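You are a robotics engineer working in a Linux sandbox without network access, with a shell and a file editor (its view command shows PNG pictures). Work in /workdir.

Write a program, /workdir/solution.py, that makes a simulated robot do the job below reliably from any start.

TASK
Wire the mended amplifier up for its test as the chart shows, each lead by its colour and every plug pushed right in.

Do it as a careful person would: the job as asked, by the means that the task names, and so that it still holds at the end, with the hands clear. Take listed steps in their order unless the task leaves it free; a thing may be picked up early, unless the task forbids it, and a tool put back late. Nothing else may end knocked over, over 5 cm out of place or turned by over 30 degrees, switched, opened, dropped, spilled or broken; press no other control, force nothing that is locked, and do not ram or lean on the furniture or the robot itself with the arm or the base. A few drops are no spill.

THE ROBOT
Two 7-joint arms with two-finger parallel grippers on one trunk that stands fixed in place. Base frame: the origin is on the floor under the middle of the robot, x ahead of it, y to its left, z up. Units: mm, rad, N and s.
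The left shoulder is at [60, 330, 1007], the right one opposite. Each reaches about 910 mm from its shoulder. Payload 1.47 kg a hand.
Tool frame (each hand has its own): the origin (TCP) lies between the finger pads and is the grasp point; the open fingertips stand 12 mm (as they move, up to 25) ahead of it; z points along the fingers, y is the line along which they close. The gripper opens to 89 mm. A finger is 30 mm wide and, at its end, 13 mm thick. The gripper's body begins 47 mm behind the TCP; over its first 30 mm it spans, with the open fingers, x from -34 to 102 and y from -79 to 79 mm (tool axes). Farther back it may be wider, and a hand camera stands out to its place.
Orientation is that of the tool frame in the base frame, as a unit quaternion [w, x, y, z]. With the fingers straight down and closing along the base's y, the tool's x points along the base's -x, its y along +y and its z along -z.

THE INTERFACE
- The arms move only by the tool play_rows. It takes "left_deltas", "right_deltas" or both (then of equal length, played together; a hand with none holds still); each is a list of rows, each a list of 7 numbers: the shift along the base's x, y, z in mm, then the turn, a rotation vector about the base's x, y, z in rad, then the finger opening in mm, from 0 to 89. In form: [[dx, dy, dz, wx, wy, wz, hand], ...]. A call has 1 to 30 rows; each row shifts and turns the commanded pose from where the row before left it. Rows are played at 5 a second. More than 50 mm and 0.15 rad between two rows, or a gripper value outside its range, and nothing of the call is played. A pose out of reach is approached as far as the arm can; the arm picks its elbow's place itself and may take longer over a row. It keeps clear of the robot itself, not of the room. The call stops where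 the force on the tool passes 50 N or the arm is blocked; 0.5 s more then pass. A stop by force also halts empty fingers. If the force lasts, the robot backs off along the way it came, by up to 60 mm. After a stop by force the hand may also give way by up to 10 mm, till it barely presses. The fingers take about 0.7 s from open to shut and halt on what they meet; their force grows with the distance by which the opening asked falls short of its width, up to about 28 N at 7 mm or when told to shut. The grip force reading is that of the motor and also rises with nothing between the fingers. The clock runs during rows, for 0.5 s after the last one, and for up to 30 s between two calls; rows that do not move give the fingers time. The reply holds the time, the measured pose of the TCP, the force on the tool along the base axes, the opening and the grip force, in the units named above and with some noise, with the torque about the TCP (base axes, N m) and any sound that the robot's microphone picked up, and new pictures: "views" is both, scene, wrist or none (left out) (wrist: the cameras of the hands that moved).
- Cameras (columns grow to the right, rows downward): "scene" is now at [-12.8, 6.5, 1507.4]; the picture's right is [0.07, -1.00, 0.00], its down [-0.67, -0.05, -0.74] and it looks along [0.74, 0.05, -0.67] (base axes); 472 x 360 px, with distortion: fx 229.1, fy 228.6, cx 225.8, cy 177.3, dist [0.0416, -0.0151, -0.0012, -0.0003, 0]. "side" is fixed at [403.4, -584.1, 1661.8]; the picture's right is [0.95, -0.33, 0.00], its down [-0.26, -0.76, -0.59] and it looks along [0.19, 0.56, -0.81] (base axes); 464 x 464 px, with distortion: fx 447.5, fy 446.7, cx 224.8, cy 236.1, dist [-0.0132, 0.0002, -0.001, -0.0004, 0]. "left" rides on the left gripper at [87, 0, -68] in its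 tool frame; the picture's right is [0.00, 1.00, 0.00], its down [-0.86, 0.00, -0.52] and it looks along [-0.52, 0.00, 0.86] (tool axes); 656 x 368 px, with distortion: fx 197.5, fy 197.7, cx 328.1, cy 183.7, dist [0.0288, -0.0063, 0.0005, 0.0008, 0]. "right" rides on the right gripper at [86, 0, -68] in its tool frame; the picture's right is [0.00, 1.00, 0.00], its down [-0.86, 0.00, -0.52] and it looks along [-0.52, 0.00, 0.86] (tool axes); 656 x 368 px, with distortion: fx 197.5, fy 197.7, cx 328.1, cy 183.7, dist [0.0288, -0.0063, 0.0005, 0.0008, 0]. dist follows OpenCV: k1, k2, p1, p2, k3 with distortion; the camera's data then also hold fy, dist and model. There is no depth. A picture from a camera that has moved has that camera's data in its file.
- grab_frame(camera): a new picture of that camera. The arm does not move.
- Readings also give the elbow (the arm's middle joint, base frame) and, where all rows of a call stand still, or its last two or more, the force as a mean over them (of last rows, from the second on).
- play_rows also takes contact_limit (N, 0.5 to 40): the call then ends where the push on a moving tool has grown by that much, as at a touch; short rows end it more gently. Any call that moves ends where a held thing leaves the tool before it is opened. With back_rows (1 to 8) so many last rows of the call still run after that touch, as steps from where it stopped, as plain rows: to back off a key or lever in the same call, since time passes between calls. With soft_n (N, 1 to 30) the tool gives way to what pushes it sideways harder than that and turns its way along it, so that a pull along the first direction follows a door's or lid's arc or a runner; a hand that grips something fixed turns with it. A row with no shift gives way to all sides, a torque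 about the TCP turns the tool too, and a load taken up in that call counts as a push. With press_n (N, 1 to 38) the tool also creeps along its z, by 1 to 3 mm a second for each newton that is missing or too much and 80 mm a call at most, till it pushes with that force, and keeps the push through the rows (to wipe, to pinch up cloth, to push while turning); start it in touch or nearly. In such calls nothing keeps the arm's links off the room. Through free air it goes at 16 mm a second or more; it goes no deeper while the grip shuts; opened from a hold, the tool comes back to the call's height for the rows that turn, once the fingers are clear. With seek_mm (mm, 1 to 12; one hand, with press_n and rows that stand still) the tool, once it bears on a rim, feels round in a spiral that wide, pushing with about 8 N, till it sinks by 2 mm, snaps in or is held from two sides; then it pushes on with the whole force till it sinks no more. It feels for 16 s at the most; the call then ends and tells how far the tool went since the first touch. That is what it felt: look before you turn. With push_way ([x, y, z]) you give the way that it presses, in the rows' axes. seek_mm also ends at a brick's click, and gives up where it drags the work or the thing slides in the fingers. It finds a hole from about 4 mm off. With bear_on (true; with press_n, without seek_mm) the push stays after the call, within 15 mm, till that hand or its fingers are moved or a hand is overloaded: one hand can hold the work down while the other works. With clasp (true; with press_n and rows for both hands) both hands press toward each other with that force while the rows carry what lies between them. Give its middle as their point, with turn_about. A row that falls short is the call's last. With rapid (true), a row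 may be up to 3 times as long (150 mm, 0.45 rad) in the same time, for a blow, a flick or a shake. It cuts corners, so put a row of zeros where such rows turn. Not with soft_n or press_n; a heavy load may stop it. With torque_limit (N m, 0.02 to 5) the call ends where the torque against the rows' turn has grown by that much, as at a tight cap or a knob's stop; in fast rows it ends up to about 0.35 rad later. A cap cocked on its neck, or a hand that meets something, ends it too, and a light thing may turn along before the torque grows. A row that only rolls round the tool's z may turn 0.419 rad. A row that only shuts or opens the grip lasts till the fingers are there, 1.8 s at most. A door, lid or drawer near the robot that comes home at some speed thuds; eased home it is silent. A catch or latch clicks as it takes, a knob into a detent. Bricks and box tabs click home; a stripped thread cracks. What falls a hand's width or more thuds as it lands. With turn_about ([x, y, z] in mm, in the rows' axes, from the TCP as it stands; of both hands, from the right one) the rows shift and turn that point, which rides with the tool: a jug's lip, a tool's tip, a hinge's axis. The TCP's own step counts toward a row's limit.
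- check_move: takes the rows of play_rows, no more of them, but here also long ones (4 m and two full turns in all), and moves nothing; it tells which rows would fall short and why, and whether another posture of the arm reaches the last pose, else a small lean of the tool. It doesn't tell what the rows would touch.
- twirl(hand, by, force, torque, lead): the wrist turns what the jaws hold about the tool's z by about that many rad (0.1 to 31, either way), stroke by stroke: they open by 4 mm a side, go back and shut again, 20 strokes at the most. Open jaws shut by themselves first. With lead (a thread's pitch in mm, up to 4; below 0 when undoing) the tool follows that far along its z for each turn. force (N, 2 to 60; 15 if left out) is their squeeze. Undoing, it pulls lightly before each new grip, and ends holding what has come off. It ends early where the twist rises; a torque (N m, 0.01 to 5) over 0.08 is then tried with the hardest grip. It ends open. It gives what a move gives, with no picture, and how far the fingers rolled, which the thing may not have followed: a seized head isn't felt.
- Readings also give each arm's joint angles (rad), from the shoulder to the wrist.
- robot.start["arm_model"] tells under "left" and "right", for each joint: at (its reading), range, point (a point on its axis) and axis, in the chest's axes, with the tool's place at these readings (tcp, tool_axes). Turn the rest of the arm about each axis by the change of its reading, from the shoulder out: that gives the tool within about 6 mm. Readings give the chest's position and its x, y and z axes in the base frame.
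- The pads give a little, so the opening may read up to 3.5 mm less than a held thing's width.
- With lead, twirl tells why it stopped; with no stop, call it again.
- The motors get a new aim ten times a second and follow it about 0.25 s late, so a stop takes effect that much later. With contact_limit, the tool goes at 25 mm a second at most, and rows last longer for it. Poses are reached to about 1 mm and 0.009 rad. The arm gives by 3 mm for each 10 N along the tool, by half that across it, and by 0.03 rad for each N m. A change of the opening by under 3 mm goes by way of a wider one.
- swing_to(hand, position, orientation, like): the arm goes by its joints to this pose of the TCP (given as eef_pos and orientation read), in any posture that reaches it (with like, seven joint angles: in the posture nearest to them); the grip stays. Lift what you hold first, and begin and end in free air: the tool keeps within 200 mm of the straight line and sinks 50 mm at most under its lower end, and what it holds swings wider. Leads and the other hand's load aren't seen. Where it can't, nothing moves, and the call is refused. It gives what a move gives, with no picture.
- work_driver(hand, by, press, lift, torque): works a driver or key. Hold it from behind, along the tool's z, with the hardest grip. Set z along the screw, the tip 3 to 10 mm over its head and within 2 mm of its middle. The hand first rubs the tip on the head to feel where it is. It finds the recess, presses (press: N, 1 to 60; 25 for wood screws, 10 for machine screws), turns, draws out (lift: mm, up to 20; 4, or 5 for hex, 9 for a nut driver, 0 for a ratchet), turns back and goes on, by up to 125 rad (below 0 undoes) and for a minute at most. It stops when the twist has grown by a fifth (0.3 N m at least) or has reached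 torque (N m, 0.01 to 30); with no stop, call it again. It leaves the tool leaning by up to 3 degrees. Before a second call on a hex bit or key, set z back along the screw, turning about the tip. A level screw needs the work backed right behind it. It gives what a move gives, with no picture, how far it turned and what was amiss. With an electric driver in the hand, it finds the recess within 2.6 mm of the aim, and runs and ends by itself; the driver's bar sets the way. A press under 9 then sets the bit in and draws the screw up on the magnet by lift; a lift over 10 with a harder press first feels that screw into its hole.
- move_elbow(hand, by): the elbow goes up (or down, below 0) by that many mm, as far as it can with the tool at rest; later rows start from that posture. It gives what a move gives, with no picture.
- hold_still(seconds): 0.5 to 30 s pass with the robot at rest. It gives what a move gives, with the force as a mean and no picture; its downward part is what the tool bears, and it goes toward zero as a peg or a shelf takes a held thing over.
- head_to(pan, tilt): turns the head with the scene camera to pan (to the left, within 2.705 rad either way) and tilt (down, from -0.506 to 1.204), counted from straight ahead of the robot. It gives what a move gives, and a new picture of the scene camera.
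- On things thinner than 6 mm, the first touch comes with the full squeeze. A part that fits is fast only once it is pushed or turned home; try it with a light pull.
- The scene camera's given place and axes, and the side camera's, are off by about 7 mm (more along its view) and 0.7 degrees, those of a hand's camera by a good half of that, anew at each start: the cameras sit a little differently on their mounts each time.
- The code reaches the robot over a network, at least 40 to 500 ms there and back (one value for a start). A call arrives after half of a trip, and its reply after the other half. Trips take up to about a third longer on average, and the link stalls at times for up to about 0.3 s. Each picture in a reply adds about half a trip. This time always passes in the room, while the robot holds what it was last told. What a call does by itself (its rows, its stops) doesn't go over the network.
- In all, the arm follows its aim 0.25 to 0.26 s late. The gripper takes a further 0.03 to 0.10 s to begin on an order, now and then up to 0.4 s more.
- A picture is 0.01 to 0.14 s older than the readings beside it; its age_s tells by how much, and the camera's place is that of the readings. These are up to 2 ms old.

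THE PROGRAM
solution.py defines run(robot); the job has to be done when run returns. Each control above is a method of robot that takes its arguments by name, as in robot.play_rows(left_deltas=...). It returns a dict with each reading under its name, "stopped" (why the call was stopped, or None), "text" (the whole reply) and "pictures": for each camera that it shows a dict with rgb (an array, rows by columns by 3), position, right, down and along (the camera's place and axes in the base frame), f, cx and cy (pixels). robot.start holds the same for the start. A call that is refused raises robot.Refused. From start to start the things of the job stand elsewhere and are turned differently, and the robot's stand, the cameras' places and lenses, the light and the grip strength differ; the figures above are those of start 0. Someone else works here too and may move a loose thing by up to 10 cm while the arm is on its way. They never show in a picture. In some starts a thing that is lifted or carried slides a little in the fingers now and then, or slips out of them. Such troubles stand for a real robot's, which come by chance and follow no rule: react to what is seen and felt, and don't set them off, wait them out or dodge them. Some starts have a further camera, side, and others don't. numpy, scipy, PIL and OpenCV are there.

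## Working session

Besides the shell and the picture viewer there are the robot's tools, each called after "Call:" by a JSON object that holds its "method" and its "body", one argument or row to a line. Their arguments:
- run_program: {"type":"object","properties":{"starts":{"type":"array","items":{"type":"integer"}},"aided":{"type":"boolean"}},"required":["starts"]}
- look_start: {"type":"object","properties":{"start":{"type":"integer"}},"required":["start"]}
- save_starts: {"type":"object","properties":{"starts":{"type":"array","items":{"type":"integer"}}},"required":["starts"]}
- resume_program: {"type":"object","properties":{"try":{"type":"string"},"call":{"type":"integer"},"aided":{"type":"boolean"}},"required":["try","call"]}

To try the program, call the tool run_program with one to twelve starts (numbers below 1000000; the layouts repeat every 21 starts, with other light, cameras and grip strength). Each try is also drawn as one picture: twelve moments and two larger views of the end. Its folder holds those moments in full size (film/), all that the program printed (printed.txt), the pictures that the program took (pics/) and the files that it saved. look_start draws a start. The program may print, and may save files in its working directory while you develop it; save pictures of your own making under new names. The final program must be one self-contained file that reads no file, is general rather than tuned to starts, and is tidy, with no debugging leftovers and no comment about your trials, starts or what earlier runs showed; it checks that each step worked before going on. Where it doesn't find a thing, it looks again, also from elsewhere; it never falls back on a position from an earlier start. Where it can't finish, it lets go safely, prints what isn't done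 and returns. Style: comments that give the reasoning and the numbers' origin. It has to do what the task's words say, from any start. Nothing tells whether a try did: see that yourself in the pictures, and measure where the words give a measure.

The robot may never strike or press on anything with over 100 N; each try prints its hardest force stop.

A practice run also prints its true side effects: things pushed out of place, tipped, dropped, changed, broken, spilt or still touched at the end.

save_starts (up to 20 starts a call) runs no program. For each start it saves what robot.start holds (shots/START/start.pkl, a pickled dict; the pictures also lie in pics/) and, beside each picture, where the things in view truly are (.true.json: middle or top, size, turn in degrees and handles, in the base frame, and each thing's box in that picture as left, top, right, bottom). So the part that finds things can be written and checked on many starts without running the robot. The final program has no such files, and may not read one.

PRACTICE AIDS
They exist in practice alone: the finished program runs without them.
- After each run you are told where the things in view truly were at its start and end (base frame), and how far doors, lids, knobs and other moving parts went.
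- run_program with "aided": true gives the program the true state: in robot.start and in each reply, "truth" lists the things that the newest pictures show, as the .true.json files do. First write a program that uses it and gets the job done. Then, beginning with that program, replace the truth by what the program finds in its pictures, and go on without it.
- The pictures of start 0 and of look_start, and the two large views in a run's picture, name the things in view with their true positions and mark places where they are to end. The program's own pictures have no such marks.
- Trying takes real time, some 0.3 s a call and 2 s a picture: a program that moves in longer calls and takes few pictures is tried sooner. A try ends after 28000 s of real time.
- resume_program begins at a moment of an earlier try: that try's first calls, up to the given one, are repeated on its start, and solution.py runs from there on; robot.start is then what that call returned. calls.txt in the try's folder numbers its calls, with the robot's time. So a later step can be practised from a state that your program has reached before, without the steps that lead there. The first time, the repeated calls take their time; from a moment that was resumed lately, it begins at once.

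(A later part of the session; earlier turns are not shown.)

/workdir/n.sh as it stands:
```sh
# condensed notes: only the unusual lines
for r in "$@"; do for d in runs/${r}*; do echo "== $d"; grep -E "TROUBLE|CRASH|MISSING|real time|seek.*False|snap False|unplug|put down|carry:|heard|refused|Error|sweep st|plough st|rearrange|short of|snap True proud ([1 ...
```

Call:
{"method": "run_program", "body": {
  "starts": [0,6,7,2],
  "aided": true
}}

```text
start 0: the program ran to its end; ended at 472 s after 220 calls; force stops 0; side effects: none; picture: runs/019_start0/film.png
truly, at the start (base frame, mm): red test lead middle [598.0, -33.0, 745.0]; red plug middle [608.0, 77.0, 748.0], turned -172.0 degrees; red plug middle [557.0, 70.0, 748.0], turned -172.0 degrees; black test lead middle [790.0, -398.0, 745.0]; black plug middle [681.0, -382.0, 748.0], turned -85.0 degrees; black plug middle [685.0, -434.0, 748.0], turned -85.0 degrees; yellow test lead middle [552.0, -221.0, 745.0]; yellow plug middle [599.0, -121.0, 748.0], turned 168.0 degrees; yellow plug middle [548.0, -110.0, 748.0], turned 168.0 degrees; green test lead middle [759.0, 319.0, 745.0]; green plug middle [659.0, 366.0, 748.0], turned -102.0 degrees; green plug middle [648.0, 315.0, 748.0], turned -102.0 degrees; blue test lead middle [602.0, 289.0, 745.0]; blue plug middle [539.0, 201.0, 748.0], turned -26.0 degrees; blue plug middle [586.0, 178.0, 748.0], turned -26.0 degrees; white test lead middle [646.0, 458.0, 745.0]
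truly, at the end (base frame, mm): red test lead middle [735.0, 129.0, 826.0]; red plug middle [670.0, 145.0, 804.0], turned -95.0 degrees; red plug middle [715.0, 55.0, 790.0], turned -89.0 degrees; black test lead middle [703.0, 71.0, 833.0]; black plug middle [670.0, 115.0, 804.0], turned 105.0 degrees; black plug middle [715.0, 25.0, 790.0], turned -90.0 degrees; yellow test lead middle [552.0, -221.0, 745.0]; yellow plug middle [599.0, -121.0, 748.0], turned 168.0 degrees; yellow plug middle [548.0, -110.0, 748.0], turned 168.0 degrees; green test lead middle [759.0, 319.0, 745.0]; green plug middle [659.0, 366.0, 748.0], turned -102.0 degrees; green plug middle [648.0, 315.0, 748.0], turned -102.0 degrees; blue test lead middle [728.0, -23.0, 850.0]; blue plug middle [715.0, -35.0, 790.0], turned -90.0 degrees; blue plug middle [670.0, -85.0, 786.0], turned -43.0 degrees; white test lead middle [646.0, 458.0, 745.0]

start 6: the program ran to its end; ended at 877 s after 442 calls; force stops 0; side effects: none; picture: runs/019_start6/film.png
truly, at the start (base frame, mm): red test lead middle [596.0, -59.0, 745.0]; red plug middle [614.0, 50.0, 748.0], turned -176.0 degrees; red plug middle [562.0, 47.0, 748.0], turned -176.0 degrees; black test lead middle [786.0, -475.0, 745.0]; black plug middle [693.0, -416.0, 748.0], turned -109.0 degrees; black plug middle [676.0, -466.0, 748.0], turned -109.0 degrees; yellow test lead middle [585.0, -269.0, 745.0]; yellow plug middle [619.0, -164.0, 748.0], turned 176.0 degrees; yellow plug middle [568.0, -160.0, 748.0], turned 176.0 degrees; green test lead middle [852.0, 396.0, 745.0]; green plug middle [746.0, 365.0, 748.0], turned -60.0 degrees; green plug middle [772.0, 320.0, 748.0], turned -60.0 degrees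; blue test lead middle [534.0, 285.0, 745.0]; blue plug middle [537.0, 175.0, 748.0], turned 15.0 degrees; blue plug middle [587.0, 188.0, 748.0], turned 15.0 degrees; white test lead middle [676.0, 392.0, 745.0]
truly, at the end (base frame, mm): red test lead middle [567.0, 36.0, 774.0]; red plug middle [626.0, 63.0, 748.0], turned 153.0 degrees; red plug middle [477.0, -26.0, 725.0], turned 92.0 degrees; black test lead middle [666.0, -18.0, 781.0]; black plug middle [563.0, 77.0, 748.0], turned 23.0 degrees; black plug middle [715.0, 25.0, 790.0], turned -135.0 degrees; yellow test lead middle [585.0, -269.0, 745.0]; yellow plug middle [619.0, -164.0, 748.0], turned 176.0 degrees; yellow plug middle [568.0, -160.0, 748.0], turned 176.0 degrees; green test lead middle [852.0, 396.0, 745.0]; green plug middle [746.0, 365.0, 748.0], turned -60.0 degrees; green plug middle [772.0, 320.0, 748.0], turned -60.0 degrees; blue test lead middle [693.0, -16.0, 839.0]; blue plug middle [715.0, -35.0, 790.0], turned -89.0 degrees; blue plug middle [670.0, -85.0, 786.0], turned 137.0 degrees; white test lead middle [676.0, 392.0, 745.0]

start 7: the program ran to its end; ended at 694 s after 299 calls; force stops 0; side effects: none; picture: runs/019_start7/film.png
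truly, at the start (base frame, mm): red test lead middle [545.0, -105.0, 745.0]; red plug middle [586.0, -3.0, 748.0], turned 172.0 degrees; red plug middle [535.0, 5.0, 748.0], turned 172.0 degrees; black test lead middle [668.0, -360.0, 745.0]; black plug middle [567.0, -314.0, 748.0], turned -102.0 degrees; black plug middle [557.0, -365.0, 748.0], turned -101.0 degrees; yellow test lead middle [574.0, -234.0, 745.0]; yellow plug middle [583.0, -124.0, 748.0], turned -171.0 degrees; yellow plug middle [532.0, -132.0, 748.0], turned -171.0 degrees; green test lead middle [747.0, 318.0, 745.0]; green plug middle [647.0, 364.0, 748.0], turned -101.0 degrees; green plug middle [636.0, 313.0, 748.0], turned -101.0 degrees; blue test lead middle [526.0, 230.0, 744.0]; blue plug middle [564.0, 127.0, 748.0], turned 34.0 degrees; blue plug middle [607.0, 155.0, 748.0], turned 34.0 degrees; white test lead middle [661.0, 371.0, 745.0]
truly, at the end (base frame, mm): red test lead middle [703.0, 85.0, 818.0]; red plug middle [670.0, 145.0, 804.0], turned -110.0 degrees; red plug middle [715.0, 55.0, 790.0], turned -91.0 degrees; black test lead middle [728.0, 101.0, 824.0]; black plug middle [670.0, 115.0, 804.0], turned -44.0 degrees; black plug middle [715.0, 25.0, 790.0], turned -91.0 degrees; yellow test lead middle [574.0, -232.0, 745.0]; yellow plug middle [583.0, -124.0, 748.0], turned -171.0 degrees; yellow plug middle [531.0, -129.0, 748.0], turned -170.0 degrees; green test lead middle [747.0, 318.0, 745.0]; green plug middle [647.0, 364.0, 748.0], turned -101.0 degrees; green plug middle [636.0, 313.0, 748.0], turned -101.0 degrees; blue test lead middle [698.0, -21.0, 814.0]; blue plug middle [715.0, -35.0, 790.0], turned -89.0 degrees; blue plug middle [670.0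, -85.0, 787.0], turned 1.0 degrees; white test lead middle [661.0, 371.0, 745.0]

start 2: the program ran to its end; ended at 545 s after 233 calls; force stops 0; side effects: none; picture: runs/019_start2/film.png
truly, at the start (base frame, mm): red test lead middle [552.0, -85.0, 745.0]; red plug middle [602.0, 13.0, 748.0], turned 167.0 degrees; red plug middle [551.0, 25.0, 748.0], turned 167.0 degrees; black test lead middle [749.0, -503.0, 745.0]; black plug middle [675.0, -420.0, 748.0], turned -125.0 degrees; black plug middle [646.0, -463.0, 748.0], turned -125.0 degrees; yellow test lead middle [583.0, -289.0, 745.0]; yellow plug middle [610.0, -182.0, 748.0], turned 179.0 degrees; yellow plug middle [559.0, -182.0, 748.0], turned 179.0 degrees; green test lead middle [757.0, 326.0, 745.0]; green plug middle [649.0, 353.0, 748.0], turned -91.0 degrees; green plug middle [649.0, 301.0, 748.0], turned -91.0 degrees; blue test lead middle [584.0, 226.0, 745.0]; blue plug middle [548.0, 122.0, 748.0], turned -6.0 degrees; blue plug middle [599.0, 117.0, 748.0], turned -6.0 degrees; white test lead middle [718.0, 445.0, 745.0]
truly, at the end (base frame, mm): red test lead middle [731.0, 86.0, 826.0]; red plug middle [670.0, 145.0, 804.0], turned -136.0 degrees; red plug middle [715.0, 55.0, 790.0], turned -90.0 degrees; black test lead middle [730.0, 75.0, 828.0]; black plug middle [670.0, 115.0, 804.0], turned 153.0 degrees; black plug middle [715.0, 25.0, 790.0], turned -90.0 degrees; yellow test lead middle [583.0, -289.0, 745.0]; yellow plug middle [610.0, -182.0, 748.0], turned 179.0 degrees; yellow plug middle [559.0, -182.0, 748.0], turned 179.0 degrees; green test lead middle [757.0, 326.0, 745.0]; green plug middle [649.0, 353.0, 748.0], turned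 -91.0 degrees; green plug middle [649.0, 301.0, 748.0], turned -91.0 degrees; blue test lead middle [721.0, -38.0, 815.0]; blue plug middle [715.0, -35.0, 790.0], turned -90.0 degrees; blue plug middle [670.0, -85.0, 786.0], turned 0.0 degrees; white test lead middle [718.0, 445.0, 745.0]
```

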